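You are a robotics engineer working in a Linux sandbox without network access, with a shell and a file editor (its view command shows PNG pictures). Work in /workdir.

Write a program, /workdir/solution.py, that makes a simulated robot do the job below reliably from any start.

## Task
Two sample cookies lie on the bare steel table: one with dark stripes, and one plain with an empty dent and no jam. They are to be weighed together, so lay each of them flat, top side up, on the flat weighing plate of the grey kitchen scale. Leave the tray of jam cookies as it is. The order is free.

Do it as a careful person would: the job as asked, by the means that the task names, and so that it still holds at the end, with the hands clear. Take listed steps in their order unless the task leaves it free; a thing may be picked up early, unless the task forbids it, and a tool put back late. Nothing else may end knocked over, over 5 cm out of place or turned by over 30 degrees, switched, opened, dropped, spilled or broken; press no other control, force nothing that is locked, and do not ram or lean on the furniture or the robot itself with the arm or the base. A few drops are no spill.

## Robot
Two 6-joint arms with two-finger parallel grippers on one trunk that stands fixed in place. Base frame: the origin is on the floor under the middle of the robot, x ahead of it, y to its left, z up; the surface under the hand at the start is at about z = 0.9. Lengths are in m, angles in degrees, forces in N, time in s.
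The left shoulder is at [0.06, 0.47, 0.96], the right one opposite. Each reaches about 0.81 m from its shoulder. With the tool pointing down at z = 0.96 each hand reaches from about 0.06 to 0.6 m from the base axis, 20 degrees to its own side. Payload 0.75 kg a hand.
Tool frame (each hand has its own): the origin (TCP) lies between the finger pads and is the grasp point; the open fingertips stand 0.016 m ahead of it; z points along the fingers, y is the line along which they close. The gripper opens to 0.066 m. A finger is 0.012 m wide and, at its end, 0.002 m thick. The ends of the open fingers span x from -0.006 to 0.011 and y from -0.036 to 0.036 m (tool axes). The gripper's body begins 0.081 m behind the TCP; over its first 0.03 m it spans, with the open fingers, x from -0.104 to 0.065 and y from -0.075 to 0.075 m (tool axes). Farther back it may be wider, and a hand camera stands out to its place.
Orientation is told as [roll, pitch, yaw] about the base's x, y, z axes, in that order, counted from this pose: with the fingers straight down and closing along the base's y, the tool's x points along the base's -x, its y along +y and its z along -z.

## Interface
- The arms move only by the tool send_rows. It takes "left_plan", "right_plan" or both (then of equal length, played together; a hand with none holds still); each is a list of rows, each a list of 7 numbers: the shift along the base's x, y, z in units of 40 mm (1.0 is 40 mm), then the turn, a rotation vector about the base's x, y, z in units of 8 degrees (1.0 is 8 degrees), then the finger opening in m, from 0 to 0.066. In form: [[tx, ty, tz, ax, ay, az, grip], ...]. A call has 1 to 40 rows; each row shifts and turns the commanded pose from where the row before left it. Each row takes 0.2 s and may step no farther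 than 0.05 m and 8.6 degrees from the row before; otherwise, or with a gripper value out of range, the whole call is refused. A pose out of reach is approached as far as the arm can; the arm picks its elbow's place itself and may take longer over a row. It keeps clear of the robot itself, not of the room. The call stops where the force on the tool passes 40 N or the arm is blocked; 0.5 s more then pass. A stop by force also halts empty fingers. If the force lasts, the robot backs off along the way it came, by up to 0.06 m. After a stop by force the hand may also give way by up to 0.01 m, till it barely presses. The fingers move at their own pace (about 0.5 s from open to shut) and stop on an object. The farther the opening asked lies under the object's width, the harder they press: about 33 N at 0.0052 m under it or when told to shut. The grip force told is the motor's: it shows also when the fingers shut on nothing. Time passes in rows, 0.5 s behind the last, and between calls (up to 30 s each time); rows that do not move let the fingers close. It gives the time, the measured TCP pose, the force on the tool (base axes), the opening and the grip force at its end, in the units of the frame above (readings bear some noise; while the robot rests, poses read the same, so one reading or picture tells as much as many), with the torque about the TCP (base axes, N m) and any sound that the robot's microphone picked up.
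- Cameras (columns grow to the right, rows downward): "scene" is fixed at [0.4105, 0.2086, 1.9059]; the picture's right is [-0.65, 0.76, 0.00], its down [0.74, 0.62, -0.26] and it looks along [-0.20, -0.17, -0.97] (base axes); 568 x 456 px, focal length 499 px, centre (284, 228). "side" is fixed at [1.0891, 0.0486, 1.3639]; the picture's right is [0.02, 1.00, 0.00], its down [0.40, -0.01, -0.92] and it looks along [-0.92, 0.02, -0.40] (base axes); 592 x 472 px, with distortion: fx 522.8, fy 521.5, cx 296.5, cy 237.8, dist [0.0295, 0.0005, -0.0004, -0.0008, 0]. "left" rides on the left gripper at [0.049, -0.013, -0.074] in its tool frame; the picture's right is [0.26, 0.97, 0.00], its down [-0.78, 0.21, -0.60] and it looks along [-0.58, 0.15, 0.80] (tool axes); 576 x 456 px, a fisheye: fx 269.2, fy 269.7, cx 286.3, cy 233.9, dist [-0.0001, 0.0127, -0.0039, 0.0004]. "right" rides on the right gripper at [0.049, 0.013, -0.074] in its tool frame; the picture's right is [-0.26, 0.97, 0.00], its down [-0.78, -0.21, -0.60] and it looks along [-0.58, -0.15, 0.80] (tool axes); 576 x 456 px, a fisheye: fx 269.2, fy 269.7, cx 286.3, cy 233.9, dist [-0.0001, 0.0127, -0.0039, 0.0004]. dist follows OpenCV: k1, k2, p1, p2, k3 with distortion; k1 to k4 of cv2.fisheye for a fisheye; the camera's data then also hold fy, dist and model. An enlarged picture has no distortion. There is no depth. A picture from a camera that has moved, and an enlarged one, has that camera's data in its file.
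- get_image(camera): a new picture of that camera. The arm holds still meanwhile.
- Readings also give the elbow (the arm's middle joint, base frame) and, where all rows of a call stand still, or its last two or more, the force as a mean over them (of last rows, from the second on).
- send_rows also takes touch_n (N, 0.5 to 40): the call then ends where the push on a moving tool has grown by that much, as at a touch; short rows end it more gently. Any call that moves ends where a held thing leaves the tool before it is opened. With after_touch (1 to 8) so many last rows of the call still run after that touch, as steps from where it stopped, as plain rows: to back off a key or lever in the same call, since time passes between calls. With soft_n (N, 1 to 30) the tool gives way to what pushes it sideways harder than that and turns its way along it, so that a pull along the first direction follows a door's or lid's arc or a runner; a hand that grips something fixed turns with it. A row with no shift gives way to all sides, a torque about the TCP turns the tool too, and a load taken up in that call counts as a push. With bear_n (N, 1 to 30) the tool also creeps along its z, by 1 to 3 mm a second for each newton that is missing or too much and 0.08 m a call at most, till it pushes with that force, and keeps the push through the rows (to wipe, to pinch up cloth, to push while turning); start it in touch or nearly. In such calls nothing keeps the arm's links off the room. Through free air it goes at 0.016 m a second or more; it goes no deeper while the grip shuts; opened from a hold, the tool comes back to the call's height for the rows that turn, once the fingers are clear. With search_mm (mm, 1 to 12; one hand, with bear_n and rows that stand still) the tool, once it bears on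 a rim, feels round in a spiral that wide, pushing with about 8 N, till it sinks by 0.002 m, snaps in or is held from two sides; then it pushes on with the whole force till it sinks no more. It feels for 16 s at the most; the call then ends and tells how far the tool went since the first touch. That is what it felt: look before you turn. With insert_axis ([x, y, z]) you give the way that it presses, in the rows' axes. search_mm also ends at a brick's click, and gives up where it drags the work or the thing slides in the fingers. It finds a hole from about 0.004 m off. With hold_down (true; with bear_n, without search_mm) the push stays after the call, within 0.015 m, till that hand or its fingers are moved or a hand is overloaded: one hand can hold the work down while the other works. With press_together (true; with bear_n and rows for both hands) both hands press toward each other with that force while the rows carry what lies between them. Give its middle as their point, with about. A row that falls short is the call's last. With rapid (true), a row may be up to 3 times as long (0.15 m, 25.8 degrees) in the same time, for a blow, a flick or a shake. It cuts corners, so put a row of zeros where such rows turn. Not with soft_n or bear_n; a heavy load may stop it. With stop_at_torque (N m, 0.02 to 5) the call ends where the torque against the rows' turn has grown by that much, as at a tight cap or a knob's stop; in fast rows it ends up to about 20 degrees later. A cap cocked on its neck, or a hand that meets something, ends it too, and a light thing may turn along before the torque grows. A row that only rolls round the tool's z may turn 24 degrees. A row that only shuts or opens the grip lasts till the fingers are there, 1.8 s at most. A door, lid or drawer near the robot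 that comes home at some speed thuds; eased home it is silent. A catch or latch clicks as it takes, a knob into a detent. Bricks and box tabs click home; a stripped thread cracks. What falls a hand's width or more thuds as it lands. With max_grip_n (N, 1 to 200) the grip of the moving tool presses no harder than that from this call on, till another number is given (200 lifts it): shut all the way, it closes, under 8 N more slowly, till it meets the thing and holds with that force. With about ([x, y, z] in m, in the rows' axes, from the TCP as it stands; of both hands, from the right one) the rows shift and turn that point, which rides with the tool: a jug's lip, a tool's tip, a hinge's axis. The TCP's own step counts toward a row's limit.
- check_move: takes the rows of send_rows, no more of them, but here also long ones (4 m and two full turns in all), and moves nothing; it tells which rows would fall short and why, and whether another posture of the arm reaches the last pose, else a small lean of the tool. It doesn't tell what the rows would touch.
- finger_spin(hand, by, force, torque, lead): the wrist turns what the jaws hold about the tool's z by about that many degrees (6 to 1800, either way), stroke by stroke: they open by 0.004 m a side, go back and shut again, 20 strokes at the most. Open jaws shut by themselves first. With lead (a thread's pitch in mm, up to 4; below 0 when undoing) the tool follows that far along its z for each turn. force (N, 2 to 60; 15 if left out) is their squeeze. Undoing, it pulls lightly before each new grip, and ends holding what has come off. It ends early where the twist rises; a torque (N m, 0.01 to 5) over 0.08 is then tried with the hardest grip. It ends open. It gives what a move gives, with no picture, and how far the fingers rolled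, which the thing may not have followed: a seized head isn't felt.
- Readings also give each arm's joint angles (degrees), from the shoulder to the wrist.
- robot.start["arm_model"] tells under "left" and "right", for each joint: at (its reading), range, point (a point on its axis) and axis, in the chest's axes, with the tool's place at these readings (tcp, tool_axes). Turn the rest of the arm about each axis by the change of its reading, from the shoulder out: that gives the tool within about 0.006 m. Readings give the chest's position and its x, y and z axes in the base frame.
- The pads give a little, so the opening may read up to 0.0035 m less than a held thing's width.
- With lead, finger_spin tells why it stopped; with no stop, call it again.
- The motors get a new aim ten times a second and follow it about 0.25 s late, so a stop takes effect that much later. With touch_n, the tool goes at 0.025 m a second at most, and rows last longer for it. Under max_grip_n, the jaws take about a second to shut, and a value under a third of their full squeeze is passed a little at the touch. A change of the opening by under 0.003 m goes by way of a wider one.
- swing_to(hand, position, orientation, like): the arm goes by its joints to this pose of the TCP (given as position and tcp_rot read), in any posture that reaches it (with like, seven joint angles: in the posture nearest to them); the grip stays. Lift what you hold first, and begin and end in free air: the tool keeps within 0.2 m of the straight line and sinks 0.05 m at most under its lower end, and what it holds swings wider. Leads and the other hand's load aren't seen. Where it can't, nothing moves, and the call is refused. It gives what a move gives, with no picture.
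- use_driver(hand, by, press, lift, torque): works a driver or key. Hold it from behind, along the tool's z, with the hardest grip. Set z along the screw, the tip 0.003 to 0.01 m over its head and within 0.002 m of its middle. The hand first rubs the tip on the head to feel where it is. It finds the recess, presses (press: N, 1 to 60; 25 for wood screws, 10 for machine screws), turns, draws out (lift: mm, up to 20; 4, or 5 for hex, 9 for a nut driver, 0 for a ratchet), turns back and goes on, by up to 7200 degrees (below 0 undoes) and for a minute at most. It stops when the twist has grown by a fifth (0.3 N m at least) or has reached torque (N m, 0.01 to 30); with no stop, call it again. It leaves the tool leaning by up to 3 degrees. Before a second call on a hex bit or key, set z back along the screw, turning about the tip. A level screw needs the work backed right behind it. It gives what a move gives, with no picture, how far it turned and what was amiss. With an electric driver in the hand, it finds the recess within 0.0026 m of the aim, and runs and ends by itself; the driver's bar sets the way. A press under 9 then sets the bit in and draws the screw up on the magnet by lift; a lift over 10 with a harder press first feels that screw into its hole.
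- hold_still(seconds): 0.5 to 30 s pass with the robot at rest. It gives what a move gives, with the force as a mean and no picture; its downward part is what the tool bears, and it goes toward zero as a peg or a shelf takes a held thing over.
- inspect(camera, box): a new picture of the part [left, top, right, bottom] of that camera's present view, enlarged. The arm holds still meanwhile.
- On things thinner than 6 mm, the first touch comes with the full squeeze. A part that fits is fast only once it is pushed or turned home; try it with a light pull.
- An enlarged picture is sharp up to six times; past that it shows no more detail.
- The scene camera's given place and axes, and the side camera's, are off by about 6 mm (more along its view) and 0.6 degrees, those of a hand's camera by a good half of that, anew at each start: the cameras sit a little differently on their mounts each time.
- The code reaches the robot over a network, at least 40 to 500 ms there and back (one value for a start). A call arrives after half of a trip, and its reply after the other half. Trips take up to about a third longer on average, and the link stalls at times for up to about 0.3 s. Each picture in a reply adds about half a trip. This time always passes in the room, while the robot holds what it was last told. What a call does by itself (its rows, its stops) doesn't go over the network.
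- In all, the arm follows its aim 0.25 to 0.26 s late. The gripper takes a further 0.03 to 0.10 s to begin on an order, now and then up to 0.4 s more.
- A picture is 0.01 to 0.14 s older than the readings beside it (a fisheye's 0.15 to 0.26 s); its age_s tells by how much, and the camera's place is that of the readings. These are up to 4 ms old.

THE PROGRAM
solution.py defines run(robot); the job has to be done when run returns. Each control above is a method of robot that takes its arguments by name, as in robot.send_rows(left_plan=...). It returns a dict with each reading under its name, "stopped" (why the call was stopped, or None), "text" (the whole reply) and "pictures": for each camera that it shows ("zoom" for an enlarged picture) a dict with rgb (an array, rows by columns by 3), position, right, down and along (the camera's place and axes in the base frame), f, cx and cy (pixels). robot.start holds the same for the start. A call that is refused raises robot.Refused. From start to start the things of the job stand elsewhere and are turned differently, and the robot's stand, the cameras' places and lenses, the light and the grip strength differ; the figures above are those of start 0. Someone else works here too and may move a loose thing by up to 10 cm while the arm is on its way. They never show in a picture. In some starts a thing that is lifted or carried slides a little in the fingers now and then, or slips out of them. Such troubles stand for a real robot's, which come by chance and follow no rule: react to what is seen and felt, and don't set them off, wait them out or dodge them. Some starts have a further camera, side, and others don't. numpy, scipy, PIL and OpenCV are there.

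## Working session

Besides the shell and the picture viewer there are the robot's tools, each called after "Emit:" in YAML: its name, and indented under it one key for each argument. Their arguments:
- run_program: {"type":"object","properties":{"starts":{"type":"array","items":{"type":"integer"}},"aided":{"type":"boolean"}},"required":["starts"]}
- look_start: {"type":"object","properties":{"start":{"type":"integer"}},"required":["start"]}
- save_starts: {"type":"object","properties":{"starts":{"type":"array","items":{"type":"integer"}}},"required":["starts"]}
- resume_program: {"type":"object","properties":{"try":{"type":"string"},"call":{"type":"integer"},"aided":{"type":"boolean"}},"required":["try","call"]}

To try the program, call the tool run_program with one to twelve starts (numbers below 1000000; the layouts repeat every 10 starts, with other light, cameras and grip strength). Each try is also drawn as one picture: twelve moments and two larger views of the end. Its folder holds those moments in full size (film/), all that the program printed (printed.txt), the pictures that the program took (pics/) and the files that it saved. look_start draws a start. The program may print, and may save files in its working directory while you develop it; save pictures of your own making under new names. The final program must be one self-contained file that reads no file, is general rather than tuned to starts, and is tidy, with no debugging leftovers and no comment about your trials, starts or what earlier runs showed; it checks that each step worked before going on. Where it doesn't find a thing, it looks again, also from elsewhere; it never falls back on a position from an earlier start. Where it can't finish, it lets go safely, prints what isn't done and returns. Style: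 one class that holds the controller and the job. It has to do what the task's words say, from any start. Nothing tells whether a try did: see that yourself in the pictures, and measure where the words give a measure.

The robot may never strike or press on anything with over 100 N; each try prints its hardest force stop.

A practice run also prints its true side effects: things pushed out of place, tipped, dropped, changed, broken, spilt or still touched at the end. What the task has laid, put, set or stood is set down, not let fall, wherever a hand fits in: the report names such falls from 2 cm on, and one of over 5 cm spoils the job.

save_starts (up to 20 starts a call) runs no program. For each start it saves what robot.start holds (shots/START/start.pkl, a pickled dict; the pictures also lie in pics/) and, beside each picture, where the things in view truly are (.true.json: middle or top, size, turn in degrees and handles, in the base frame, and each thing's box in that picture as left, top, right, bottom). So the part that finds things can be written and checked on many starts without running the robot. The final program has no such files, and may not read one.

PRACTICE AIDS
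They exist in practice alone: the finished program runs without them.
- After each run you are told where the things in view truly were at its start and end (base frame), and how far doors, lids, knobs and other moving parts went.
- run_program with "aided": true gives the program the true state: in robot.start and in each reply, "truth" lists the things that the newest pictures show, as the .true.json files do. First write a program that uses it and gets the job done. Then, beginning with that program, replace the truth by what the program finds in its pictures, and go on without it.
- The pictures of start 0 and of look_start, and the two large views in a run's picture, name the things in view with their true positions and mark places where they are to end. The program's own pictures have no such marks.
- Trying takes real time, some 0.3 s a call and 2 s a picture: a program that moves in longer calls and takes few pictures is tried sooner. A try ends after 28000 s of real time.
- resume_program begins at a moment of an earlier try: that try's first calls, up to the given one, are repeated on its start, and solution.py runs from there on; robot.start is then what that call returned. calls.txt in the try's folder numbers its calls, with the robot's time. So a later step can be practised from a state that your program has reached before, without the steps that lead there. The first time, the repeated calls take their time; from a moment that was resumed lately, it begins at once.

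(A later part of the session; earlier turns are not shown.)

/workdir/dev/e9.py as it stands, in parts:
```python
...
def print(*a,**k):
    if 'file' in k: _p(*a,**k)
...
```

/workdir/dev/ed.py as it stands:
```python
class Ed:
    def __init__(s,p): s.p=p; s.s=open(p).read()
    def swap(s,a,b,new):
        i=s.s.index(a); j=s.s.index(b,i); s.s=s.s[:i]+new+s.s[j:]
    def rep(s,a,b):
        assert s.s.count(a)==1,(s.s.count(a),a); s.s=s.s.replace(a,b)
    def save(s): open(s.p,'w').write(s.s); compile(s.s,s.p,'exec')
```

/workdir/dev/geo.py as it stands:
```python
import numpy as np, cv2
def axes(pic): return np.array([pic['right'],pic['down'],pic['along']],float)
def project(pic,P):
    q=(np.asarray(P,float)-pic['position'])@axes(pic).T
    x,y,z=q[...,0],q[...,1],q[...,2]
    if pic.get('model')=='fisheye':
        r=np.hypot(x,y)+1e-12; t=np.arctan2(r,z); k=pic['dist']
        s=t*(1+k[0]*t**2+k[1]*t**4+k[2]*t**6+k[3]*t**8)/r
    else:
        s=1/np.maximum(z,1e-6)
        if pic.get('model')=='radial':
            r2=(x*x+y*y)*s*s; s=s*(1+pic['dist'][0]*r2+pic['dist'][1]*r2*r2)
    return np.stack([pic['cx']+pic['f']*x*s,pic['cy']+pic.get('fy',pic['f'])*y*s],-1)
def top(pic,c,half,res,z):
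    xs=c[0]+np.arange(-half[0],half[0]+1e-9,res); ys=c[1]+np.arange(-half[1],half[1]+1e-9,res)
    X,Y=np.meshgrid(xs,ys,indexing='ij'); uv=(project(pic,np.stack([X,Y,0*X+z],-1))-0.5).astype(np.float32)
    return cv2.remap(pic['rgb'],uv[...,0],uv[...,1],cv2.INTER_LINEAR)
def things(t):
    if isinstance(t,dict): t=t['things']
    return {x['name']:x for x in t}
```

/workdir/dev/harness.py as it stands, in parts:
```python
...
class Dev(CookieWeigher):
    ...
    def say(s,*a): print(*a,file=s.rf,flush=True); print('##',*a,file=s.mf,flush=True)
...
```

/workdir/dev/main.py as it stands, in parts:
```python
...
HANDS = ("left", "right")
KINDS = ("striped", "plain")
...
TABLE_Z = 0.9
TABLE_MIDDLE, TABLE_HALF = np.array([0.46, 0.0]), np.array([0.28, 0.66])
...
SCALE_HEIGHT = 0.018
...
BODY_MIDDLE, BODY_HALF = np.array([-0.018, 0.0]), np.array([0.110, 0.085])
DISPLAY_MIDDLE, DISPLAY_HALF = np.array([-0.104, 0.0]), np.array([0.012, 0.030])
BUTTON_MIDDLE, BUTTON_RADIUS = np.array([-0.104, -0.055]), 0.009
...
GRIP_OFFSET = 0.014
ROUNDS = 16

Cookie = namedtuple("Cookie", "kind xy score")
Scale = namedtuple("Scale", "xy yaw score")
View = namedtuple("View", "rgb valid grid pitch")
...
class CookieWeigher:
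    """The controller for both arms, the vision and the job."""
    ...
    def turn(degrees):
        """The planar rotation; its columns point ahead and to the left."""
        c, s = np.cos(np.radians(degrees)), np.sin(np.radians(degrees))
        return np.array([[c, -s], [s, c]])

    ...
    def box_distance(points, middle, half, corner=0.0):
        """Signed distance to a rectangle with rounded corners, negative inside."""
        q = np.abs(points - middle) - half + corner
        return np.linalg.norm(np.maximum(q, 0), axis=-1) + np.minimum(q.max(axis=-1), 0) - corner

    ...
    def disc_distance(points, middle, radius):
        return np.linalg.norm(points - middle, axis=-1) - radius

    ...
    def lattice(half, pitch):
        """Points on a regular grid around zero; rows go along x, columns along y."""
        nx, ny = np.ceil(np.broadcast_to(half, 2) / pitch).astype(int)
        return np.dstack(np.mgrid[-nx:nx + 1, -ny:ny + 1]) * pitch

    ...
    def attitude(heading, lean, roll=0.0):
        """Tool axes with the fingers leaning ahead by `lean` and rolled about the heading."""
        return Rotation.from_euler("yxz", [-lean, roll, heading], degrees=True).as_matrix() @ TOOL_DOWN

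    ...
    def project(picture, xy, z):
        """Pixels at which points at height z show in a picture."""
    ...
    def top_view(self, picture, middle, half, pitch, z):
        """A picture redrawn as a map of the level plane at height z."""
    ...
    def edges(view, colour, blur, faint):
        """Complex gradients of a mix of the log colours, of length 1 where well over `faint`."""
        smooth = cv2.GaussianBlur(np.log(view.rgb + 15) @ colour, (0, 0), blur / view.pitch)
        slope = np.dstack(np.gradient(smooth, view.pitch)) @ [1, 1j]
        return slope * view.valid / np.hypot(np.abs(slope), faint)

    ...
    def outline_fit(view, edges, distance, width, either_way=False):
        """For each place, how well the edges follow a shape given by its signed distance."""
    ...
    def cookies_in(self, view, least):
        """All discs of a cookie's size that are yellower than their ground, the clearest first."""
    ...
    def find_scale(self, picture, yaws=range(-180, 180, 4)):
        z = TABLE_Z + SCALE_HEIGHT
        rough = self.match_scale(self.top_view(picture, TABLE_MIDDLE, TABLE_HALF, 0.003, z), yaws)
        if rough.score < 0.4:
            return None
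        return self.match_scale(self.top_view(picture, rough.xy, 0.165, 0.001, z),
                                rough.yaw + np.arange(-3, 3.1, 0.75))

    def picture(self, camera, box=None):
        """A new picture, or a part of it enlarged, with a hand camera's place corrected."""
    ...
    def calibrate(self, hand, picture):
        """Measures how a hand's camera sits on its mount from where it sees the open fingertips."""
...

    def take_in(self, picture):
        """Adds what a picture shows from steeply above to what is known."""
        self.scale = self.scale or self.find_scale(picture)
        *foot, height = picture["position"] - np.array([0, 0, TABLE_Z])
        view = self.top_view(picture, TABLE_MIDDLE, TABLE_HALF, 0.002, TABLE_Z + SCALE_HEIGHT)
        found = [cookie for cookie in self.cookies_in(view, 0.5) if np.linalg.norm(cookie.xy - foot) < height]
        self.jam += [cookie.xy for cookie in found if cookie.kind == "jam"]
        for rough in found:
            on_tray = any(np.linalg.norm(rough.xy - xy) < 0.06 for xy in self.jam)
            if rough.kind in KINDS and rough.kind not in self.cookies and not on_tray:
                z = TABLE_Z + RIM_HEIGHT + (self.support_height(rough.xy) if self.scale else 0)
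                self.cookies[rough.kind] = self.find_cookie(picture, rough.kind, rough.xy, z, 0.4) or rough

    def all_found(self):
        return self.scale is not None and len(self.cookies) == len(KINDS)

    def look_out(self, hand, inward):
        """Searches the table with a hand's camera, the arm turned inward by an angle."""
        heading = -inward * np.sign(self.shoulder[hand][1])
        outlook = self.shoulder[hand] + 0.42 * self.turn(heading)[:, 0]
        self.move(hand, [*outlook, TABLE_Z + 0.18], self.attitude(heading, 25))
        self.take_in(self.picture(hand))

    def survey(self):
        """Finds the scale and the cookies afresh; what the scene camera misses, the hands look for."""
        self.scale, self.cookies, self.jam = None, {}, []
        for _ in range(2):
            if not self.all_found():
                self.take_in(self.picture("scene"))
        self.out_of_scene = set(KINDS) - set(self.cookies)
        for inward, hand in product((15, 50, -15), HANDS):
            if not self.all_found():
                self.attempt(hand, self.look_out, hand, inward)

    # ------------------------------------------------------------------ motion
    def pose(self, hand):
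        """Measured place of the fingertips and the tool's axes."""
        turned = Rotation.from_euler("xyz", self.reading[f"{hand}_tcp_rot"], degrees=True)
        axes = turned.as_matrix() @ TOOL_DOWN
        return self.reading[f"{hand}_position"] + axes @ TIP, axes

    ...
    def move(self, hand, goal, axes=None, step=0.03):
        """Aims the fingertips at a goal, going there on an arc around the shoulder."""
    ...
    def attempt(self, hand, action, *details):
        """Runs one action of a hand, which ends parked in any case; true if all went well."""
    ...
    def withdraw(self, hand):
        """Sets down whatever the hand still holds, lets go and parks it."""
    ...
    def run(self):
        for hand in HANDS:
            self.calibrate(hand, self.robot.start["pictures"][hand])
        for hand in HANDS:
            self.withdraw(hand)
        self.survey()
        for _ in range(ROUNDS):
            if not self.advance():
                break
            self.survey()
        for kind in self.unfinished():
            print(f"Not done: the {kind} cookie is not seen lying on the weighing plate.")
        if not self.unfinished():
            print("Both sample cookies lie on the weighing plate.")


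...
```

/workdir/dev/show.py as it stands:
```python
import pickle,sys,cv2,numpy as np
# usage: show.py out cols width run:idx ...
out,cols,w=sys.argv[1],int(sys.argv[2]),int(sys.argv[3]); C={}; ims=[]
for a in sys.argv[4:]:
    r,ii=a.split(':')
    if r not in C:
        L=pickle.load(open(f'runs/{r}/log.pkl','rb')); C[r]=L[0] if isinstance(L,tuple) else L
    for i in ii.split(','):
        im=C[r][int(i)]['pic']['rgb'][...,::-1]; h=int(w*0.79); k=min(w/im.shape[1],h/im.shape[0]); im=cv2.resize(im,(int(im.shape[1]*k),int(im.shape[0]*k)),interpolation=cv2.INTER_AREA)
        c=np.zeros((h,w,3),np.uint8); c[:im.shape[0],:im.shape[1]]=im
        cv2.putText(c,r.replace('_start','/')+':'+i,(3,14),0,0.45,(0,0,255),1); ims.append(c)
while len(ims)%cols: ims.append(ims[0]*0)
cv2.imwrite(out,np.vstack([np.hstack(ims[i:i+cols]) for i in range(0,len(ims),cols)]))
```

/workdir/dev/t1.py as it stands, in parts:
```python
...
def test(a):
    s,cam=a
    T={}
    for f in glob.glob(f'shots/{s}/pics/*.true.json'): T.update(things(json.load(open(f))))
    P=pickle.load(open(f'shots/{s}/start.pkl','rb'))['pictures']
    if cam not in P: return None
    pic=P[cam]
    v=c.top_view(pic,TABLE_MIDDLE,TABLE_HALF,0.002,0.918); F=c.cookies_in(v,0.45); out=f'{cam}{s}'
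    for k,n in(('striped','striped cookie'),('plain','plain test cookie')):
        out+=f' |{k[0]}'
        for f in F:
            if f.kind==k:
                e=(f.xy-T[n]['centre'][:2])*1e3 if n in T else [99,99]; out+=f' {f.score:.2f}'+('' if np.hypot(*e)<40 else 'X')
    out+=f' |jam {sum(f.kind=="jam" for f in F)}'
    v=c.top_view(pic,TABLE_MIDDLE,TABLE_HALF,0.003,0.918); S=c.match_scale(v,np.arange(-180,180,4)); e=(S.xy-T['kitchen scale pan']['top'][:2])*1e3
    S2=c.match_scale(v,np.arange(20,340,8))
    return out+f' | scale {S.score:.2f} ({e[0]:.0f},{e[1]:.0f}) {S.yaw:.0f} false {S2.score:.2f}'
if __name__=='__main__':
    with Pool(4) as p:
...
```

```bash
cd /workdir && python3 dev/show.py /tmp/a.png 3 480 026_start33:2,3,4,5,6,7 && cat > dev/t9.py <<'E'
import pickle,glob,sys,numpy as np
sys.path.insert(0,'dev')
from main import *
c=CookieWeigher.__new__(CookieWeigher)
NAME={'plain':'plain test cookie','striped':'striped cookie'}
for r in sorted(glob.glob('runs/'+sys.argv[1]+'/log.pkl')):
    for i,x in enumerate(pickle.load(open(r,'rb'))[0][:int(sys.argv[2])]):
        if x['tag'] and x['tag'][0]=='survey' and x['cam'] in HANDS:
            h=x['cam']; c.reading=x['read']; p=dict(x['pic']); p['position']=np.array(p['position'])-c.pose(h)[1]@x['mount'][h]
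            view = c.top_view(p, TABLE_MIDDLE, TABLE_HALF, 0.002, TABLE_Z + SCALE_HEIGHT)
            f=c.cookies_in(view,0.3); out=''
            for k,nm in NAME.items():
                t=np.array(x['truth'][nm]['centre'][:2]); d=np.linalg.norm(t-p['position'][:2])
                if d<0.45:
                    m=[q for q in f if np.linalg.norm(q.xy-t)<0.05]
                    out+=f' | {k} d{d:.2f} '+(f'{m[0].kind} {m[0].score:.2f} err{((m[0].xy-t)*1e3).round()}' if m else 'none')
            print(r[5:16],i,h,p['position'].round(2),out)
E
python3 dev/t9.py '026_*' 8
```

```text
026_start30 2 left [0.38 0.37 1.14]  | striped d0.05 none
026_start30 3 right [ 0.39 -0.37  1.15]  | plain d0.15 none
026_start30 4 left [0.27 0.21 1.14]  | plain d0.45 none | striped d0.20 none
026_start30 5 right [ 0.27 -0.21  1.15]  | plain d0.11 plain 0.80 err[-5. 20.]
026_start30 6 left [0.38 0.54 1.14]  | striped d0.16 none
026_start30 7 right [ 0.39 -0.55  1.15]  | plain d0.32 none
026_start33 2 left [0.39 0.36 1.15]  | striped d0.05 none
026_start33 3 right [ 0.38 -0.37  1.14]  | plain d0.05 none
026_start33 4 left [0.27 0.2  1.15]  | striped d0.16 none
026_start33 5 right [ 0.27 -0.2   1.14]  | plain d0.18 jam 0.40 err[13.  1.]
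026_start33 6 left [0.39 0.54 1.15]  | striped d0.22 none
026_start33 7 right [ 0.39 -0.55  1.14]  | plain d0.22 none
026_start36 2 left [0.38 0.37 1.14]  | striped d0.12 none
026_start36 3 right [ 0.38 -0.37  1.15]  | plain d0.21 none
026_start36 4 left [0.26 0.21 1.14]  | plain d0.38 none | striped d0.09 none
026_start36 5 right [ 0.26 -0.2   1.14]  | plain d0.09 plain 0.55 err[-21.  -9.]
026_start36 6 left [0.39 0.55 1.14]  | striped d0.27 none
026_start36 7 right [ 0.39 -0.54  1.15]  | plain d0.38 none
026_start37 2 left [0.38 0.37 1.14]  | striped d0.21 none
026_start37 3 right [ 0.38 -0.37  1.14]  | plain d0.09 none
026_start37 4 left [0.26 0.21 1.14]  | striped d0.10 striped 0.79 err[1. 5.]
026_start37 5 right [ 0.26 -0.2   1.14]  | plain d0.12 none | striped d0.38 none
026_start37 6 left [0.39 0.55 1.14]  | striped d0.38 none
026_start37 7 right [ 0.39 -0.54  1.14]  | plain d0.24 none
026_start39 2 left [0.38 0.37 1.14]  | striped d0.23 striped 0.73 err[-16.  23.]
026_start39 3 right [ 0.38 -0.37  1.15]  | plain d0.09 plain 0.51 err[ -1. -22.]
```

View /tmp/a.png

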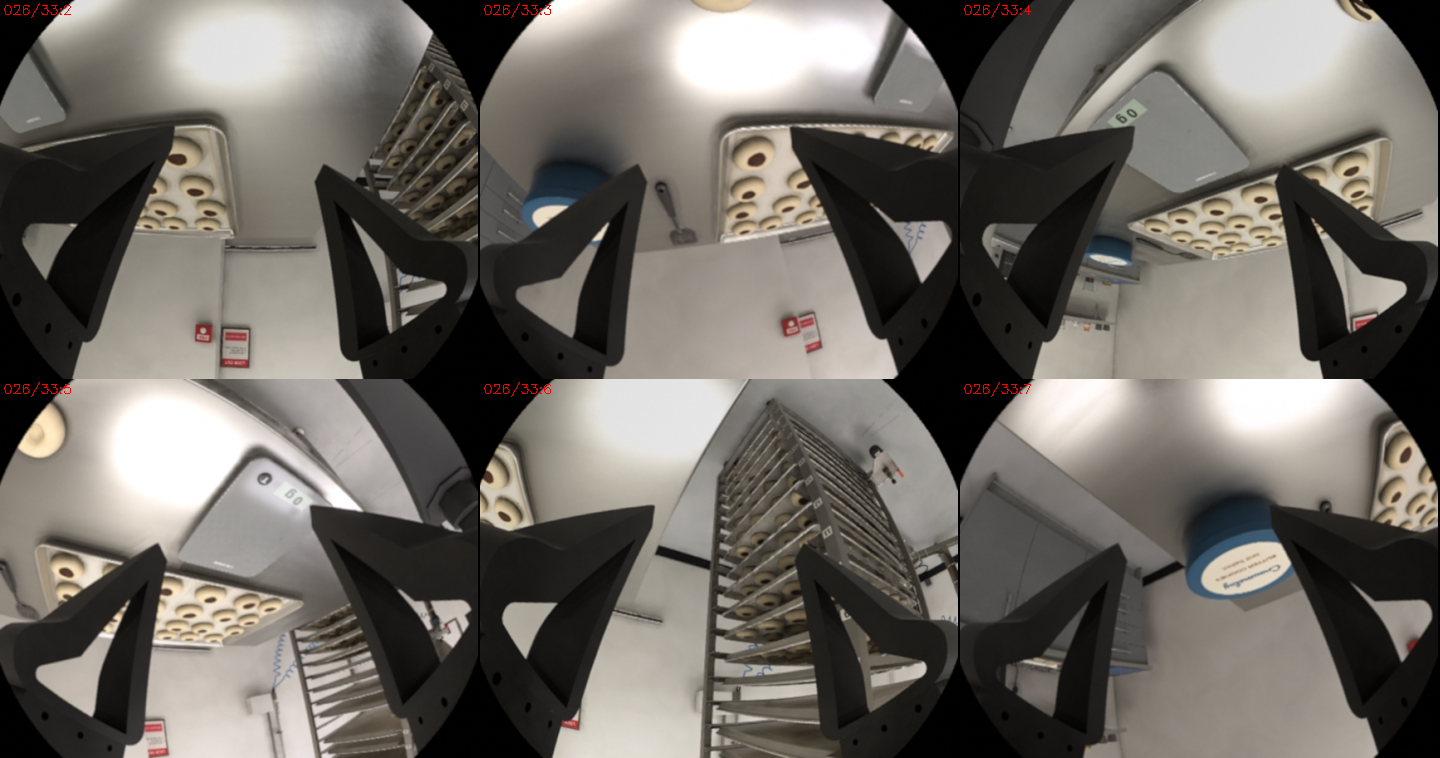

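```bash
cd /workdir && PYTHONPATH=dev python3 - <<'E'
from ed import Ed
e=Ed('dev/main.py')
e.swap('    def look_out(self','    def survey(self','''    def look_out(self, hand):
        """Searches its half of the table with a hand's camera."""
        for distance, inward in OUTLOOKS:
            if not self.all_found():
                heading = -inward * np.sign(self.shoulder[hand][1])
                outlook = self.shoulder[hand] + distance * self.turn(heading)[:, 0]
                self.move(hand, [*outlook, TABLE_Z + 0.18], self.attitude(heading, 0))
                self.take_in(self.picture(hand))

''')
e.rep('''        for inward, hand in product((15, 50, -15), HANDS):
            if not self.all_found():
                self.attempt(hand, self.look_out, hand, inward)
''','''        for hand in HANDS:
            if not self.all_found():
                self.attempt(hand, self.look_out, hand)
''')
e.rep('''ROUNDS = 16
''','''ROUNDS = 16
# Where a hand searches from: distance from its shoulder and angle toward the robot's middle.
OUTLOOKS = ((0.33, 50), (0.26, 15), (0.37, 30), (0.38, 5), (0.48, 15), (0.48, 40))
''')
e.save()
E
cat > dev/e11.py <<'E'

def run(robot):
    d=Dev(robot)
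    try:
        for h in HANDS: d.calibrate(h, robot.start["pictures"][h])
        for h in HANDS: d.withdraw(h)
        d.all_found=lambda: False
        d.take_in=lambda p: None
        d.survey()
    except Exception: d.say(traceback.format_exc()); raise
    finally: pickle.dump((d.robot.log,d.ev),open('log.pkl','wb'))
E
cat dev/main.py dev/harness.py dev/e11.py > solution.py
```

```text
(no output)
```

Emit:
run_program:
  starts: [40,41,42,43,45,46,47,49]
  aided: true

```text
start 40: the program ran to its end; ended at 36 s after 30 calls; force stops 0; side effects: none; picture: runs/027_start40/film.png
truly, at the start (base frame, m): striped cookie middle [0.332, 0.397, 0.91], turned -45.0 degrees; kitchen scale pan top [0.408, 0.05, 0.918], turned -90.0 degrees; plain test cookie middle [0.379, -0.228, 0.91], turned 142.0 degrees; kitchen scale tare button middle [0.304, -0.005, 0.919], slid to -0.0 (shut 0.0, open 0.002); kitchen scale middle [0.39, 0.05, 0.909], turned -90.0 degrees; jam cookie middle [0.598, -0.109, 0.913], turned -45.0 degrees; jam cookie middle [0.608, -0.009, 0.913], turned -63.0 degrees; jam cookie middle [0.608, 0.209, 0.913], turned 128.0 degrees; jam cookie middle [0.604, 0.098, 0.913], turned -115.0 degrees; jam cookie middle [0.61, -0.217, 0.913], turned 56.0 degrees; jam cookie middle [0.61, 0.295, 0.912], turned 18.0 degrees; jam cookie middle [0.706, -0.09, 0.913], turned 58.0 degrees
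truly, at the end (base frame, m): striped cookie middle [0.332, 0.397, 0.91], turned -45.0 degrees; kitchen scale pan top [0.408, 0.05, 0.918], turned -90.0 degrees; plain test cookie middle [0.379, -0.228, 0.91], turned 142.0 degrees; kitchen scale tare button middle [0.304, -0.005, 0.919], slid to -0.0 (shut 0.0, open 0.002); kitchen scale middle [0.39, 0.05, 0.909], turned -90.0 degrees
truly, parts that move: kitchen scale tare button slides from 0 (shut) to 2 (open) mm: -0 at the start, -0 to -0 on the way, -0 at the end

start 41: the program ran to its end; ended at 41 s after 30 calls; force stops 0; side effects: none; picture: runs/027_start41/film.png
truly, at the start (base frame, m): striped cookie middle [0.424, 0.185, 0.91], turned 165.0 degrees; kitchen scale pan top [0.408, 0.0, 0.918], turned -90.0 degrees; plain test cookie middle [0.384, -0.227, 0.91], turned -58.0 degrees; kitchen scale tare button middle [0.304, -0.055, 0.919], slid to -0.0 (shut 0.0, open 0.002); kitchen scale middle [0.39, 0.0, 0.909], turned -90.0 degrees; jam cookie middle [0.598, -0.159, 0.913], turned -45.0 degrees; jam cookie middle [0.608, -0.059, 0.913], turned -63.0 degrees; jam cookie middle [0.61, -0.267, 0.913], turned 56.0 degrees; jam cookie middle [0.604, 0.048, 0.913], turned -115.0 degrees; jam cookie middle [0.608, 0.159, 0.913], turned 128.0 degrees; jam cookie middle [0.61, 0.245, 0.912], turned 18.0 degrees; jam cookie middle [0.705, -0.14, 0.913], turned 58.0 degrees; jam cookie middle [0.714, -0.057, 0.913], turned 158.0 degrees; jam cookie middle [0.717, -0.263, 0.913], turned -165.0 degrees
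truly, at the end (base frame, m): striped cookie middle [0.424, 0.185, 0.91], turned 165.0 degrees; kitchen scale pan top [0.408, 0.0, 0.918], turned -90.0 degrees; plain test cookie middle [0.384, -0.227, 0.91], turned -58.0 degrees; kitchen scale tare button middle [0.304, -0.055, 0.919], slid to -0.0 (shut 0.0, open 0.002); kitchen scale middle [0.39, 0.0, 0.909], turned -90.0 degrees
truly, parts that move: kitchen scale tare button slides from 0 (shut) to 2 (open) mm: -0 at the start, -0 to -0 on the way, -0 at the end

start 42: the program ran to its end; ended at 47 s after 30 calls; force stops 0; side effects: none; picture: runs/027_start42/film.png
truly, at the start (base frame, m): striped cookie middle [0.395, 0.268, 0.91], turned 98.0 degrees; kitchen scale pan top [0.458, 0.05, 0.918], turned -90.0 degrees; plain test cookie middle [0.437, -0.243, 0.91], turned 120.0 degrees; kitchen scale tare button middle [0.354, -0.005, 0.919], slid to -0.0 (shut 0.0, open 0.002); kitchen scale middle [0.44, 0.05, 0.909], turned -90.0 degrees; jam cookie middle [0.654, 0.098, 0.913], turned -115.0 degrees; jam cookie middle [0.648, -0.109, 0.913], turned -45.0 degrees; jam cookie middle [0.658, 0.209, 0.913], turned 128.0 degrees; jam cookie middle [0.658, -0.009, 0.913], turned -63.0 degrees; jam cookie middle [0.66, -0.217, 0.913], turned 56.0 degrees
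truly, at the end (base frame, m): striped cookie middle [0.395, 0.268, 0.91], turned 98.0 degrees; kitchen scale pan top [0.458, 0.05, 0.918], turned -90.0 degrees; plain test cookie middle [0.437, -0.243, 0.91], turned 120.0 degrees; kitchen scale tare button middle [0.354, -0.005, 0.919], slid to -0.0 (shut 0.0, open 0.002); kitchen scale middle [0.44, 0.05, 0.909], turned -90.0 degrees
truly, parts that move: kitchen scale tare button slides from 0 (shut) to 2 (open) mm: -0 at the start, -0 to -0 on the way, -0 at the end

start 43: the program ran to its end; ended at 36 s after 30 calls; force stops 0; side effects: none; picture: runs/027_start43/film.png
truly, at the start (base frame, m): striped cookie middle [0.366, 0.32, 0.91], turned 134.0 degrees; kitchen scale pan top [0.458, 0.0, 0.918], turned -90.0 degrees; plain test cookie middle [0.405, -0.325, 0.91], turned 167.0 degrees; kitchen scale tare button middle [0.354, -0.055, 0.919], slid to -0.0 (shut 0.0, open 0.002); kitchen scale middle [0.44, 0.0, 0.909], turned -90.0 degrees; jam cookie middle [0.654, 0.048, 0.913], turned -115.0 degrees; jam cookie middle [0.658, 0.159, 0.913], turned 128.0 degrees; jam cookie middle [0.648, -0.159, 0.913], turned -45.0 degrees; jam cookie middle [0.658, -0.059, 0.913], turned -63.0 degrees; jam cookie middle [0.66, 0.245, 0.912], turned 18.0 degrees
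truly, at the end (base frame, m): striped cookie middle [0.366, 0.32, 0.91], turned 134.0 degrees; kitchen scale pan top [0.458, 0.0, 0.918], turned -90.0 degrees; plain test cookie middle [0.405, -0.325, 0.91], turned 167.0 degrees; kitchen scale tare button middle [0.354, -0.055, 0.919], slid to -0.0 (shut 0.0, open 0.002); kitchen scale middle [0.44, 0.0, 0.909], turned -90.0 degrees
truly, parts that move: kitchen scale tare button slides from 0 (shut) to 2 (open) mm: -0 at the start, -0 to -0 on the way, -0 at the end

start 45: the program ran to its end; ended at 35 s after 30 calls; force stops 0; side effects: none; picture: runs/027_start45/film.png
truly, at the start (base frame, m): striped cookie middle [0.454, 0.326, 0.91], turned 10.0 degrees; kitchen scale pan top [0.458, 0.05, 0.918], turned -90.0 degrees; plain test cookie middle [0.526, -0.129, 0.91], turned 114.0 degrees; kitchen scale tare button middle [0.354, -0.005, 0.919], slid to -0.0 (shut 0.0, open 0.002); kitchen scale middle [0.44, 0.05, 0.909], turned -90.0 degrees; jam cookie middle [0.658, 0.209, 0.913], turned 128.0 degrees; jam cookie middle [0.654, 0.098, 0.913], turned -115.0 degrees; jam cookie middle [0.66, 0.295, 0.912], turned 18.0 degrees; jam cookie middle [0.648, -0.109, 0.913], turned -45.0 degrees; jam cookie middle [0.658, -0.009, 0.913], turned -63.0 degrees; jam cookie middle [0.66, -0.217, 0.913], turned 56.0 degrees
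truly, at the end (base frame, m): striped cookie middle [0.454, 0.326, 0.91], turned 10.0 degrees; kitchen scale pan top [0.458, 0.05, 0.918], turned -90.0 degrees; plain test cookie middle [0.526, -0.129, 0.91], turned 114.0 degrees; kitchen scale tare button middle [0.354, -0.005, 0.919], slid to -0.0 (shut 0.0, open 0.002); kitchen scale middle [0.44, 0.05, 0.909], turned -90.0 degrees
truly, parts that move: kitchen scale tare button slides from 0 (shut) to 2 (open) mm: -0 at the start, -0 to -0 on the way, -0 at the end

start 46: the program ran to its end; ended at 45 s after 30 calls; force stops 0; side effects: none; picture: runs/027_start46/film.png
truly, at the start (base frame, m): striped cookie middle [0.298, 0.286, 0.91], turned -135.0 degrees; kitchen scale pan top [0.408, 0.0, 0.918], turned -90.0 degrees; plain test cookie middle [0.347, -0.165, 0.91], turned 141.0 degrees; kitchen scale tare button middle [0.304, -0.055, 0.919], slid to -0.0 (shut 0.0, open 0.002); kitchen scale middle [0.39, 0.0, 0.909], turned -90.0 degrees; jam cookie middle [0.608, 0.159, 0.913], turned 128.0 degrees; jam cookie middle [0.61, 0.245, 0.912], turned 18.0 degrees; jam cookie middle [0.604, 0.048, 0.913], turned -115.0 degrees; jam cookie middle [0.608, -0.059, 0.913], turned -63.0 degrees; jam cookie middle [0.598, -0.159, 0.913], turned -45.0 degrees; jam cookie middle [0.706, 0.153, 0.913], turned 180.0 degrees; jam cookie middle [0.61, -0.267, 0.913], turned 56.0 degrees; jam cookie middle [0.716, 0.251, 0.913], turned -85.0 degrees
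truly, at the end (base frame, m): striped cookie middle [0.298, 0.286, 0.91], turned -135.0 degrees; kitchen scale pan top [0.408, 0.0, 0.918], turned -90.0 degrees; plain test cookie middle [0.347, -0.165, 0.91], turned 141.0 degrees; kitchen scale tare button middle [0.304, -0.055, 0.919], slid to -0.0 (shut 0.0, open 0.002); kitchen scale middle [0.39, 0.0, 0.909], turned -90.0 degrees
truly, parts that move: kitchen scale tare button slides from 0 (shut) to 2 (open) mm: -0 at the start, -0 to -0 on the way, -0 at the end

start 47: the program ran to its end; ended at 34 s after 30 calls; force stops 0; side effects: none; picture: runs/027_start47/film.png
truly, at the start (base frame, m): striped cookie middle [0.353, 0.165, 0.91], turned 80.0 degrees; kitchen scale pan top [0.408, 0.0, 0.918], turned -90.0 degrees; plain test cookie middle [0.317, -0.309, 0.91], turned -13.0 degrees; kitchen scale tare button middle [0.304, -0.055, 0.919], slid to -0.0 (shut 0.0, open 0.002); kitchen scale middle [0.39, 0.0, 0.909], turned -90.0 degrees; jam cookie middle [0.604, 0.048, 0.913], turned -115.0 degrees; jam cookie middle [0.608, 0.159, 0.913], turned 128.0 degrees; jam cookie middle [0.598, -0.159, 0.913], turned -45.0 degrees; jam cookie middle [0.608, -0.059, 0.913], turned -63.0 degrees; jam cookie middle [0.61, 0.245, 0.912], turned 18.0 degrees; jam cookie middle [0.61, -0.267, 0.913], turned 56.0 degrees
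truly, at the end (base frame, m): striped cookie middle [0.353, 0.165, 0.91], turned 80.0 degrees; kitchen scale pan top [0.408, 0.0, 0.918], turned -90.0 degrees; plain test cookie middle [0.317, -0.309, 0.91], turned -13.0 degrees; kitchen scale tare button middle [0.304, -0.055, 0.919], slid to -0.0 (shut 0.0, open 0.002); kitchen scale middle [0.39, 0.0, 0.909], turned -90.0 degrees
truly, parts that move: kitchen scale tare button slides from 0 (shut) to 2 (open) mm: -0 at the start, -0 to -0 on the way, -0 at the end

start 49: the program ran to its end; ended at 45 s after 30 calls; force stops 0; side effects: none; picture: runs/027_start49/film.png
truly, at the start (base frame, m): striped cookie middle [0.476, 0.165, 0.91], turned 153.0 degrees; kitchen scale pan top [0.458, 0.0, 0.918], turned -90.0 degrees; plain test cookie middle [0.447, -0.308, 0.91], turned 93.0 degrees; kitchen scale tare button middle [0.354, -0.055, 0.919], slid to -0.0 (shut 0.0, open 0.002); kitchen scale middle [0.44, 0.0, 0.909], turned -90.0 degrees; jam cookie middle [0.648, -0.159, 0.913], turned -45.0 degrees; jam cookie middle [0.66, -0.267, 0.913], turned 56.0 degrees; jam cookie middle [0.658, -0.059, 0.913], turned -63.0 degrees; jam cookie middle [0.654, 0.048, 0.913], turned -115.0 degrees; jam cookie middle [0.658, 0.159, 0.913], turned 128.0 degrees
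truly, at the end (base frame, m): striped cookie middle [0.476, 0.165, 0.91], turned 153.0 degrees; kitchen scale pan top [0.458, 0.0, 0.918], turned -90.0 degrees; plain test cookie middle [0.447, -0.308, 0.91], turned 93.0 degrees; kitchen scale tare button middle [0.354, -0.055, 0.919], slid to -0.0 (shut 0.0, open 0.002); kitchen scale middle [0.44, 0.0, 0.909], turned -90.0 degrees
truly, parts that move: kitchen scale tare button slides from 0 (shut) to 2 (open) mm: -0 at the start, -0 to -0 on the way, -0 at the end
```

```bash
cd /workdir && python3 dev/show.py /tmp/a.png 6 300 027_start40:2,3,4,5,6,7,8,9,10,11,12,13 && cat > dev/t9.py <<'E'
import pickle,glob,sys,numpy as np
sys.path.insert(0,'dev')
from main import *
c=CookieWeigher.__new__(CookieWeigher)
NAME={'plain':'plain test cookie','striped':'striped cookie'}
for r in sorted(glob.glob('runs/'+sys.argv[1]+'/log.pkl')):
    out={'plain':'','striped':'','false':'','scale':''}
    for i,x in enumerate(pickle.load(open(r,'rb'))[0]):
        if x['tag'] and x['tag'][0]=='survey' and x['cam'] in HANDS:
            h=x['cam']; c.reading=x['read']; p=dict(x['pic']); p['position']=np.array(p['position'])-c.pose(h)[1]@x['mount'][h]
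            view = c.top_view(p, TABLE_MIDDLE, TABLE_HALF, 0.002, TABLE_Z + SCALE_HEIGHT)
            f=c.cookies_in(view,0.3); used=[]
            for k,nm in NAME.items():
                t=np.array(x['truth'][nm]['centre'][:2]); d=np.linalg.norm(t-p['position'][:2])
                m=[q for q in f if np.linalg.norm(q.xy-t)<0.05]; used+=[id(q) for q in m]
                if m: out[k]+=f' [{i} d{d:.2f} {"ok" if m[0].kind==k else m[0].kind} {m[0].score:.2f} e{np.linalg.norm(m[0].xy-t)*1e3:.0f}]'
            for q in f:
                if id(q) not in used and q.kind in KINDS: out['false']+=f' [{i} {q.kind} {q.xy.round(2)} d{np.linalg.norm(q.xy-p["position"][:2]):.2f} {q.score:.2f}]'
            if len(sys.argv)>2:
                s=c.find_scale(p)
                if s: out['scale']+=f' [{i} {s.score:.2f} e{np.linalg.norm(s.xy-x["truth"]["kitchen scale pan"]["top"][:2])*1e3:.0f} {s.yaw}]'
    print(r[5:16]); [print('  ',k,v) for k,v in out.items() if v]
E
python3 dev/t9.py '027_*' s; grep mv runs/027_start40/moves.txt | cut -c1-110 | head -9
```

```text
027_start40
   plain  [8 d0.15 ok 0.81 e23] [9 d0.21 jam 0.35 e14] [10 d0.08 ok 0.82 e16] [11 d0.20 ok 0.75 e7] [13 d0.05 ok 0.74 e16]
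   striped  [2 d0.18 ok 0.66 e28] [3 d0.06 ok 0.72 e11] [4 d0.10 ok 0.65 e22] [5 d0.07 None 0.44 e10]
   false  [4 striped [0.43 0.61] d0.32 0.34] [5 striped [0.48 0.63] d0.22 0.31] [6 striped [0.65 0.62] d0.32 0.43] [7 striped [0.68 0.2 ] d0.29 0.32] [8 plain [0.71 0.13] d0.61 0.42] [8 plain [ 0.68 -0.53] d0.53 0.39] [8 plain [0.73 0.37] d0.79 0.34] [9 striped [0.61 0.07] d0.58 0.37] [9 plain [ 0.71 -0.56] d0.47 0.35] [10 plain [ 0.68 -0.6 ] d0.46 0.38] [10 plain [ 0.55 -0.56] d0.34 0.31] [11 plain [ 0.7  -0.52] d0.32 0.40] [11 plain [ 0.68 -0.56] d0.32 0.36] [12 plain [ 0.67 -0.61] d0.33 0.36] [12 plain [ 0.56 -0.59] d0.26 0.30]
   scale  [2 0.43 e5 0.75] [7 0.57 e14 0.75] [10 0.44 e40 2.25] [13 0.47 e27 4.0]
027_start41
   plain  [2 d0.49 ok 0.44 e28] [8 d0.15 ok 0.76 e20] [9 d0.21 jam 0.36 e14] [10 d0.09 ok 0.85 e14] [11 d0.21 ok 0.71 e14] [13 d0.04 ok 0.76 e10]
   striped  [2 d0.20 ok 0.75 e12] [4 d0.14 ok 0.64 e11] [5 d0.24 ok 0.78 e22] [6 d0.17 ok 0.82 e15] [7 d0.04 ok 0.86 e4] [8 d0.47 ok 0.61 e21]
   false  [3 striped [0.42 0.62] d0.27 0.31] [4 plain [ 0.73 -0.04] d0.52 0.41] [4 plain [ 0.72 -0.12] d0.57 0.38] [7 plain [ 0.72 -0.13] d0.46 0.45] [7 plain [ 0.73 -0.05] d0.41 0.43] [7 plain [ 0.74 -0.25] d0.55 0.37] [7 striped [0.6  0.28] d0.23 0.31] [9 plain [ 0.71 -0.12] d0.52 0.51] [10 plain [ 0.67 -0.6 ] d0.45 0.42] [10 plain [ 0.53 -0.61] d0.36 0.31] [12 plain [ 0.66 -0.61] d0.31 0.43] [12 striped [ 0.56 -0.04] d0.32 0.31]
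   scale  [7 0.72 e14 2.5] [13 0.50 e20 0.75]
027_start42
   plain  [8 d0.21 jam 0.59 e18] [10 d0.12 ok 0.77 e16] [11 d0.19 ok 0.83 e15] [12 d0.11 ok 0.69 e7] [13 d0.08 ok 0.84 e9]
   striped  [2 d0.17 ok 0.76 e25] [4 d0.07 ok 0.80 e16] [5 d0.16 ok 0.82 e11] [6 d0.11 None 0.41 e9] [7 d0.09 ok 0.69 e20]
   false  [2 plain [0.73 0.09] d0.53 0.40] [2 plain [ 0.74 -0.01] d0.58 0.30] [3 striped [0.45 0.62] d0.29 0.31] [4 plain [0.74 0.28] d0.41 0.32] [4 striped [0.4 0.6] d0.31 0.32] [6 striped [0.69 0.62] d0.35 0.46] [6 plain [0.62 0.33] d0.15 0.32] [8 plain [0.73 0.04] d0.57 0.48] [11 plain [ 0.72 -0.59] d0.37 0.33] [13 plain [0.74 0.05] d0.42 0.42]
   scale  [2 0.56 e17 3.25] [7 0.52 e24 -0.75] [8 0.59 e23 -1.0] [13 0.62 e16 -2.5]
027_start43
   plain  [8 d0.19 ok 0.60 e9] [9 d0.16 ok 0.62 e12] [10 d0.07 ok 0.74 e5] [11 d0.11 ok 0.74 e15] [12 d0.08 None 0.37 e7] [13 d0.14 ok 0.78 e10]
   striped  [2 d0.15 ok 0.63 e29] [3 d0.13 jam 0.63 e15] [4 d0.04 ok 0.74 e20] [5 d0.11 ok 0.61 e14] [7 d0.14 None 0.42 e20]
   false  [2 plain [ 0.72 -0.13] d0.61 0.44] [2 plain [ 0.74 -0.25] d0.71 0.33] [3 striped [0.4  0.58] d0.22 0.32] [4 striped [0.59 0.55] d0.36 0.48] [4 plain [0.73 0.14] d0.42 0.44] [4 striped [0.5  0.56] d0.31 0.34] [4 striped [0.53 0.61] d0.36 0.30] [4 striped [0.37 0.56] d0.26 0.30] [7 plain [ 0.74 -0.06] d0.43 0.38] [8 plain [0.64 0.15] d0.57 0.53] [8 plain [0.64 0.23] d0.63 0.49] [9 plain [ 0.72 -0.16] d0.52 0.43] [10 plain [0.73 0.04] d0.52 0.44] [10 plain [ 0.74 -0.14] d0.43 0.40] [10 plain [ 0.74 -0.05] d0.47 0.36] [12 plain [ 0.71 -0.56] d0.31 0.30] [13 plain [0.74 0.04] d0.42 0.43] [13 plain [0.73 0.15] d0.48 0.42] [13 striped [ 0.6  -0.15] d0.21 0.33]
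   scale  [8 0.56 e4 2.25] [13 0.65 e3 3.0]
027_start45
   plain  [2 d0.48 None 0.43 e29] [8 d0.32 ok 0.67 e18] [10 d0.26 ok 0.70 e15] [11 d0.33 jam 0.48 e50] [12 d0.22 ok 0.68 e27] [13 d0.15 ok 0.83 e7]
   striped  [2 d0.24 ok 0.81 e18] [3 d0.20 ok 0.76 e9] [4 d0.13 ok 0.86 e20] [5 d0.12 ok 0.82 e12] [6 d0.03 ok 0.76 e14] [7 d0.16 ok 0.85 e26] [8 d0.61 ok 0.59 e48]
   false  [2 plain [ 0.57 -0.19] d0.56 0.38] [3 striped [0.37 0.64] d0.26 0.30] [4 striped [0.68 0.62] d0.48 0.41] [4 striped [0.41 0.61] d0.32 0.33] [12 plain [ 0.71 -0.57] d0.32 0.32] [13 striped [0.47 0.28] d0.46 0.49]
   scale  [2 0.50 e24 2.5] [8 0.59 e21 0.75] [13 0.54 e19 -3.25]
027_start46
   plain  [8 d0.15 ok 0.69 e27] [9 d0.25 ok 0.68 e6] [10 d0.14 ok 0.87 e6] [11 d0.27 jam 0.38 e27] [13 d0.04 ok 0.64 e15]
   striped  [2 d0.08 ok 0.68 e21] [3 d0.11 ok 0.80 e12] [4 d0.03 ok 0.71 e16]
   false  [3 striped [0.42 0.58] d0.24 0.33] [4 plain [ 0.73 -0.08] d0.55 0.35] [7 plain [ 0.71 -0.16] d0.47 0.42] [7 plain [0.59 0.27] d0.22 0.32] [8 plain [0.73 0.03] d0.57 0.42] [9 plain [ 0.6  -0.57] d0.37 0.39] [10 plain [ 0.63 -0.62] d0.43 0.41] [10 plain [ 0.67 -0.61] d0.46 0.37] [11 plain [ 0.69 -0.59] d0.35 0.37] [12 plain [ 0.62 -0.62] d0.30 0.41]
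   scale  [7 0.61 e17 1.5] [13 0.55 e4 -6.25]
027_start47
   plain  [8 d0.11 ok 0.80 e5] [9 d0.11 ok 0.85 e6] [10 d0.02 ok 0.79 e9] [11 d0.14 None 0.31 e4]
   striped  [2 d0.15 ok 0.85 e9] [3 d0.25 ok 0.56 e15] [4 d0.14 ok 0.83 e5] [5 d0.27 ok 0.53 e19] [7 d0.04 ok 0.72 e5] [8 d0.43 jam 0.31 e16] [13 d0.35 ok 0.53 e16]
   false  [3 striped [0.43 0.6 ] d0.26 0.34] [6 striped [0.55 0.61] d0.27 0.32] [7 plain [ 0.68 -0.26] d0.54 0.49] [8 plain [0.69 0.12] d0.60 0.54] [10 plain [ 0.69 -0.62] d0.48 0.41] [12 plain [ 0.66 -0.61] d0.32 0.41] [12 striped [ 0.57 -0.06] d0.30 0.32]
   scale  [7 0.71 e16 -1.5] [10 0.50 e15 0.0] [13 0.72 e14 0.0]
027_start49
   plain  [8 d0.22 ok 0.63 e19] [9 d0.20 ok 0.74 e17] [10 d0.11 ok 0.82 e13] [11 d0.13 ok 0.70 e25] [12 d0.05 ok 0.60 e16] [13 d0.14 ok 0.80 e16]
   striped  [2 d0.26 ok 0.75 e4] [4 d0.20 ok 0.80 e13] [5 d0.28 ok 0.72 e26] [6 d0.19 ok 0.80 e19] [7 d0.09 ok 0.85 e7] [8 d0.48 ok 0.69 e31]
   false  [2 plain [ 0.63 -0.25] d0.63 0.46] [4 plain [0.73 0.15] d0.43 0.44] [4 striped [0.55 0.64] d0.40 0.32] [4 striped [0.41 0.61] d0.32 0.31] [5 striped [0.5  0.61] d0.21 0.30] [6 striped [0.54 0.61] d0.26 0.31] [7 plain [ 0.73 -0.13] d0.46 0.44] [7 plain [0.74 0.05] d0.38 0.42] [7 plain [ 0.73 -0.24] d0.54 0.40] [13 plain [0.74 0.14] d0.48 0.39]
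   scale  [2 0.80 e5 -1.75] [7 0.66 e11 -0.75] [8 0.59 e3 4.0] [13 0.59 e16 0.0]
1 2.8 l mv tip (153.4,215.8,140.2) lag (0.8,0.8,0.2) F [14.  2.  8.] roll -0.8 w 0.0659 0.1
2 5.6 r mv tip (153.5,-214.8,143.0) lag (1.8,-0.5,3.0) F [10. -0.  6.] roll 1.0 w 0.0662 0.0
5 7.6 l mv tip (267.9,218.0,181.6) lag (-3.3,-2.7,1.6) F [-14.  -1. -10.] roll -0.9 w 0.0659 0.1
7 10.0 l mv tip (313.8,400.2,180.1) lag (3.3,-1.7,0.1) F [13. -1.  7.] roll -0.8 w 0.0659 0.1
9 11.8 l mv tip (378.5,288.7,182.1) lag (-3.5,2.2,2.1) F [-16.   1. -11.] roll -0.8 w 0.0659 0.0
11 13.8 l mv tip (435.7,435.6,182.2) lag (-2.8,-1.5,2.2) F [-13.  -0.  -8.] roll -0.8 w 0.0659 0.1
13 15.6 l mv tip (522.4,349.5,180.0) lag (-2.1,3.3,0.0) F [-26.   1. -15.] roll -0.8 w 0.0659 0.0
15 17.8 l mv tip (427.8,163.6,181.2) lag (-1.3,1.7,1.2) F [-9.  1. -2.] roll -0.7 w 0.0659 0.1
17 20.8 l mv tip (154.4,215.5,140.1) lag (1.5,1.6,0.1) F [12.  2.  7.] roll -0.9 w 0.0659 0.1
```

View /tmp/a.png

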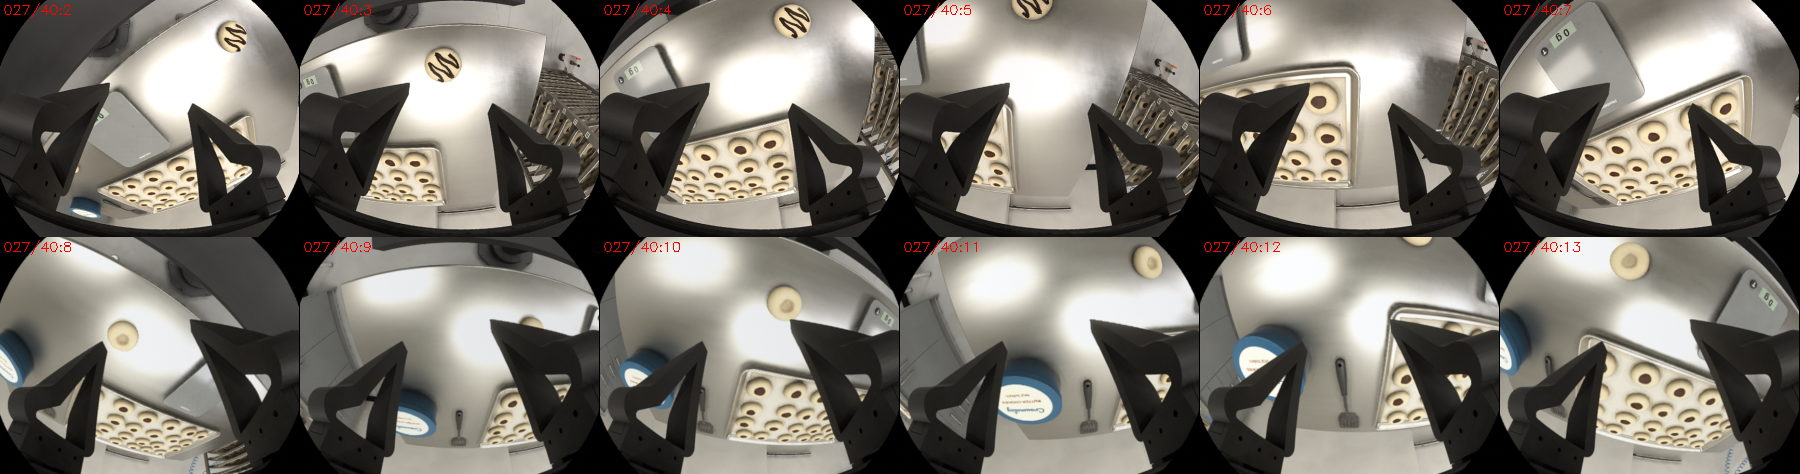

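```bash
cd /workdir && PYTHONPATH=dev python3 - <<'E'
from ed import Ed
e=Ed('dev/main.py')
e.rep('''    def take_in(self, picture):
        """Adds what a picture shows from steeply above to what is known."""
''','''    def take_in(self, camera):
        """Adds what a camera sees from steeply above to what is known."""
        picture = self.picture(camera)
''')
e.rep('''        self.jam += [cookie.xy for cookie in found if cookie.kind == "jam"]
''','''        # To a hand's camera, a finger in front of any cookie looks like jam.
        self.jam += [cookie.xy for cookie in found if cookie.kind == "jam" and camera not in HANDS]
''')
e.rep('self.take_in(self.picture(hand))','self.take_in(hand)')
e.rep('self.take_in(self.picture("scene"))','self.take_in("scene")')
e.save()
E
cat dev/t1.py; nproc
cat > dev/t10.py <<'E'
import pickle,glob,sys,numpy as np,json
sys.path.insert(0,'dev')
from main import *
from multiprocessing import Pool
c=CookieWeigher.__new__(CookieWeigher)
F={'prod':lambda o,d,b:np.cbrt(o*d*b),'mean':lambda o,d,b:np.sqrt(o*(d+b)/2),'o2':lambda o,d,b:np.cbrt(o*o*(d+b)/2)}
def one(s):
    cv2.setNumThreads(1)
    p0=pickle.load(open(f'shots/{s}/start.pkl','rb'))['pictures']['scene']; sc=c.find_scale(p0); res=[]
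    for loc in (None,(-0.085,-0.065),(-0.1,0.0),(-0.095,-0.03)):
        p=dict(p0); p['rgb']=p0['rgb'].copy()
        if loc:
            xy=sc.xy+c.turn(sc.yaw)@loc; a=np.linspace(0,6.283,40); px=c.project(p,xy+0.036*np.c_[np.cos(a),np.sin(a)],0.926)
            cv2.fillPoly(p['rgb'],[np.int32(px*16)],(225,200,150),cv2.LINE_AA,4)
        view=c.top_view(p,TABLE_MIDDLE,TABLE_HALF,0.003,0.918)
        shade = c.edges(view, [0, 1, 0], 0.7 * view.pitch, 8); green = c.edges(view, [-0.5, 1, -0.5], 0.7 * view.pitch, 8)
        near=np.linalg.norm(view.grid-sc.xy,axis=-1)<0.02; R=np.zeros((len(F),2))
        for yaw in range(-180,180,4):
            local = c.lattice(0.16, view.pitch) @ c.turn(yaw)
            parts = ((shade, c.box_distance(local, BODY_MIDDLE, BODY_HALF, 0.02), True),(green, -c.box_distance(local, DISPLAY_MIDDLE, DISPLAY_HALF), False),(shade, c.disc_distance(local, BUTTON_MIDDLE, BUTTON_RADIUS), False))
            P=[c.outline_fit(view, e, d, view.pitch, w).clip(0) for e,d,w in parts]
            m=near&(abs(yaw-sc.yaw)<14)
            for i,f in enumerate(F.values()):
                S=f(*P); R[i]=np.maximum(R[i],[(S*m).max(),(S*~m).max()])
        res.append(R)
    return res
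if __name__=='__main__':
    A=np.array(Pool(4).map(one,range(60)))
    for j,n in enumerate(('free','button','display','both')):
        for i,k in enumerate(F): print(n,k,'true min/med',A[:,j,i,0].min().round(2),np.median(A[:,j,i,0]).round(2),'false max/med',A[:,j,i,1].max().round(2),np.median(A[:,j,i,1]).round(2),'min margin',(A[:,j,i,0]-A[:,j,i,1]).min().round(2))
E
time python3 dev/t10.py
```

```text
import pickle,glob,sys,json,time; sys.path.insert(0,'dev')
from main import *
from geo import things
from multiprocessing import Pool
cv2.setNumThreads(1)
c=CookieWeigher.__new__(CookieWeigher)
def test(a):
    s,cam=a
    T={}
    for f in glob.glob(f'shots/{s}/pics/*.true.json'): T.update(things(json.load(open(f))))
    P=pickle.load(open(f'shots/{s}/start.pkl','rb'))['pictures']
    if cam not in P: return None
    pic=P[cam]
    v=c.top_view(pic,TABLE_MIDDLE,TABLE_HALF,0.002,0.918); F=c.cookies_in(v,0.45); out=f'{cam}{s}'
    for k,n in(('striped','striped cookie'),('plain','plain test cookie')):
        out+=f' |{k[0]}'
        for f in F:
            if f.kind==k:
                e=(f.xy-T[n]['centre'][:2])*1e3 if n in T else [99,99]; out+=f' {f.score:.2f}'+('' if np.hypot(*e)<40 else 'X')
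    out+=f' |jam {sum(f.kind=="jam" for f in F)}'
    v=c.top_view(pic,TABLE_MIDDLE,TABLE_HALF,0.003,0.918); S=c.match_scale(v,np.arange(-180,180,4)); e=(S.xy-T['kitchen scale pan']['top'][:2])*1e3
    S2=c.match_scale(v,np.arange(20,340,8))
    return out+f' | scale {S.score:.2f} ({e[0]:.0f},{e[1]:.0f}) {S.yaw:.0f} false {S2.score:.2f}'
if __name__=='__main__':
    with Pool(4) as p:
        for o in p.imap(test,[(s,cam) for cam in ('scene','side') for s in range(20,40)]):
            if o: print(o)
2multiprocessing.pool.RemoteTraceback: 
"""
Traceback (most recent call last):
  File "/workdir/dev/t10.py", line 17, in one
    near=np.linalg.norm(view.grid-sc.xy,axis=-1)<0.02; R=np.zeros((len(F),2))
                                  ^^^^^
AttributeError: 'NoneType' object has no attribute 'xy'
"""

The above exception was the direct cause of the following exception:

Traceback (most recent call last):
  File "/workdir/dev/t10.py", line 28, in <module>
    A=np.array(Pool(4).map(one,range(60)))
               ~~~~~~~~~~~^^^^^^^^^^^^^^^
AttributeError: 'NoneType' object has no attribute 'xy'

real	5m44.977s
user	11m13.434s
sys	0m5.648s
```

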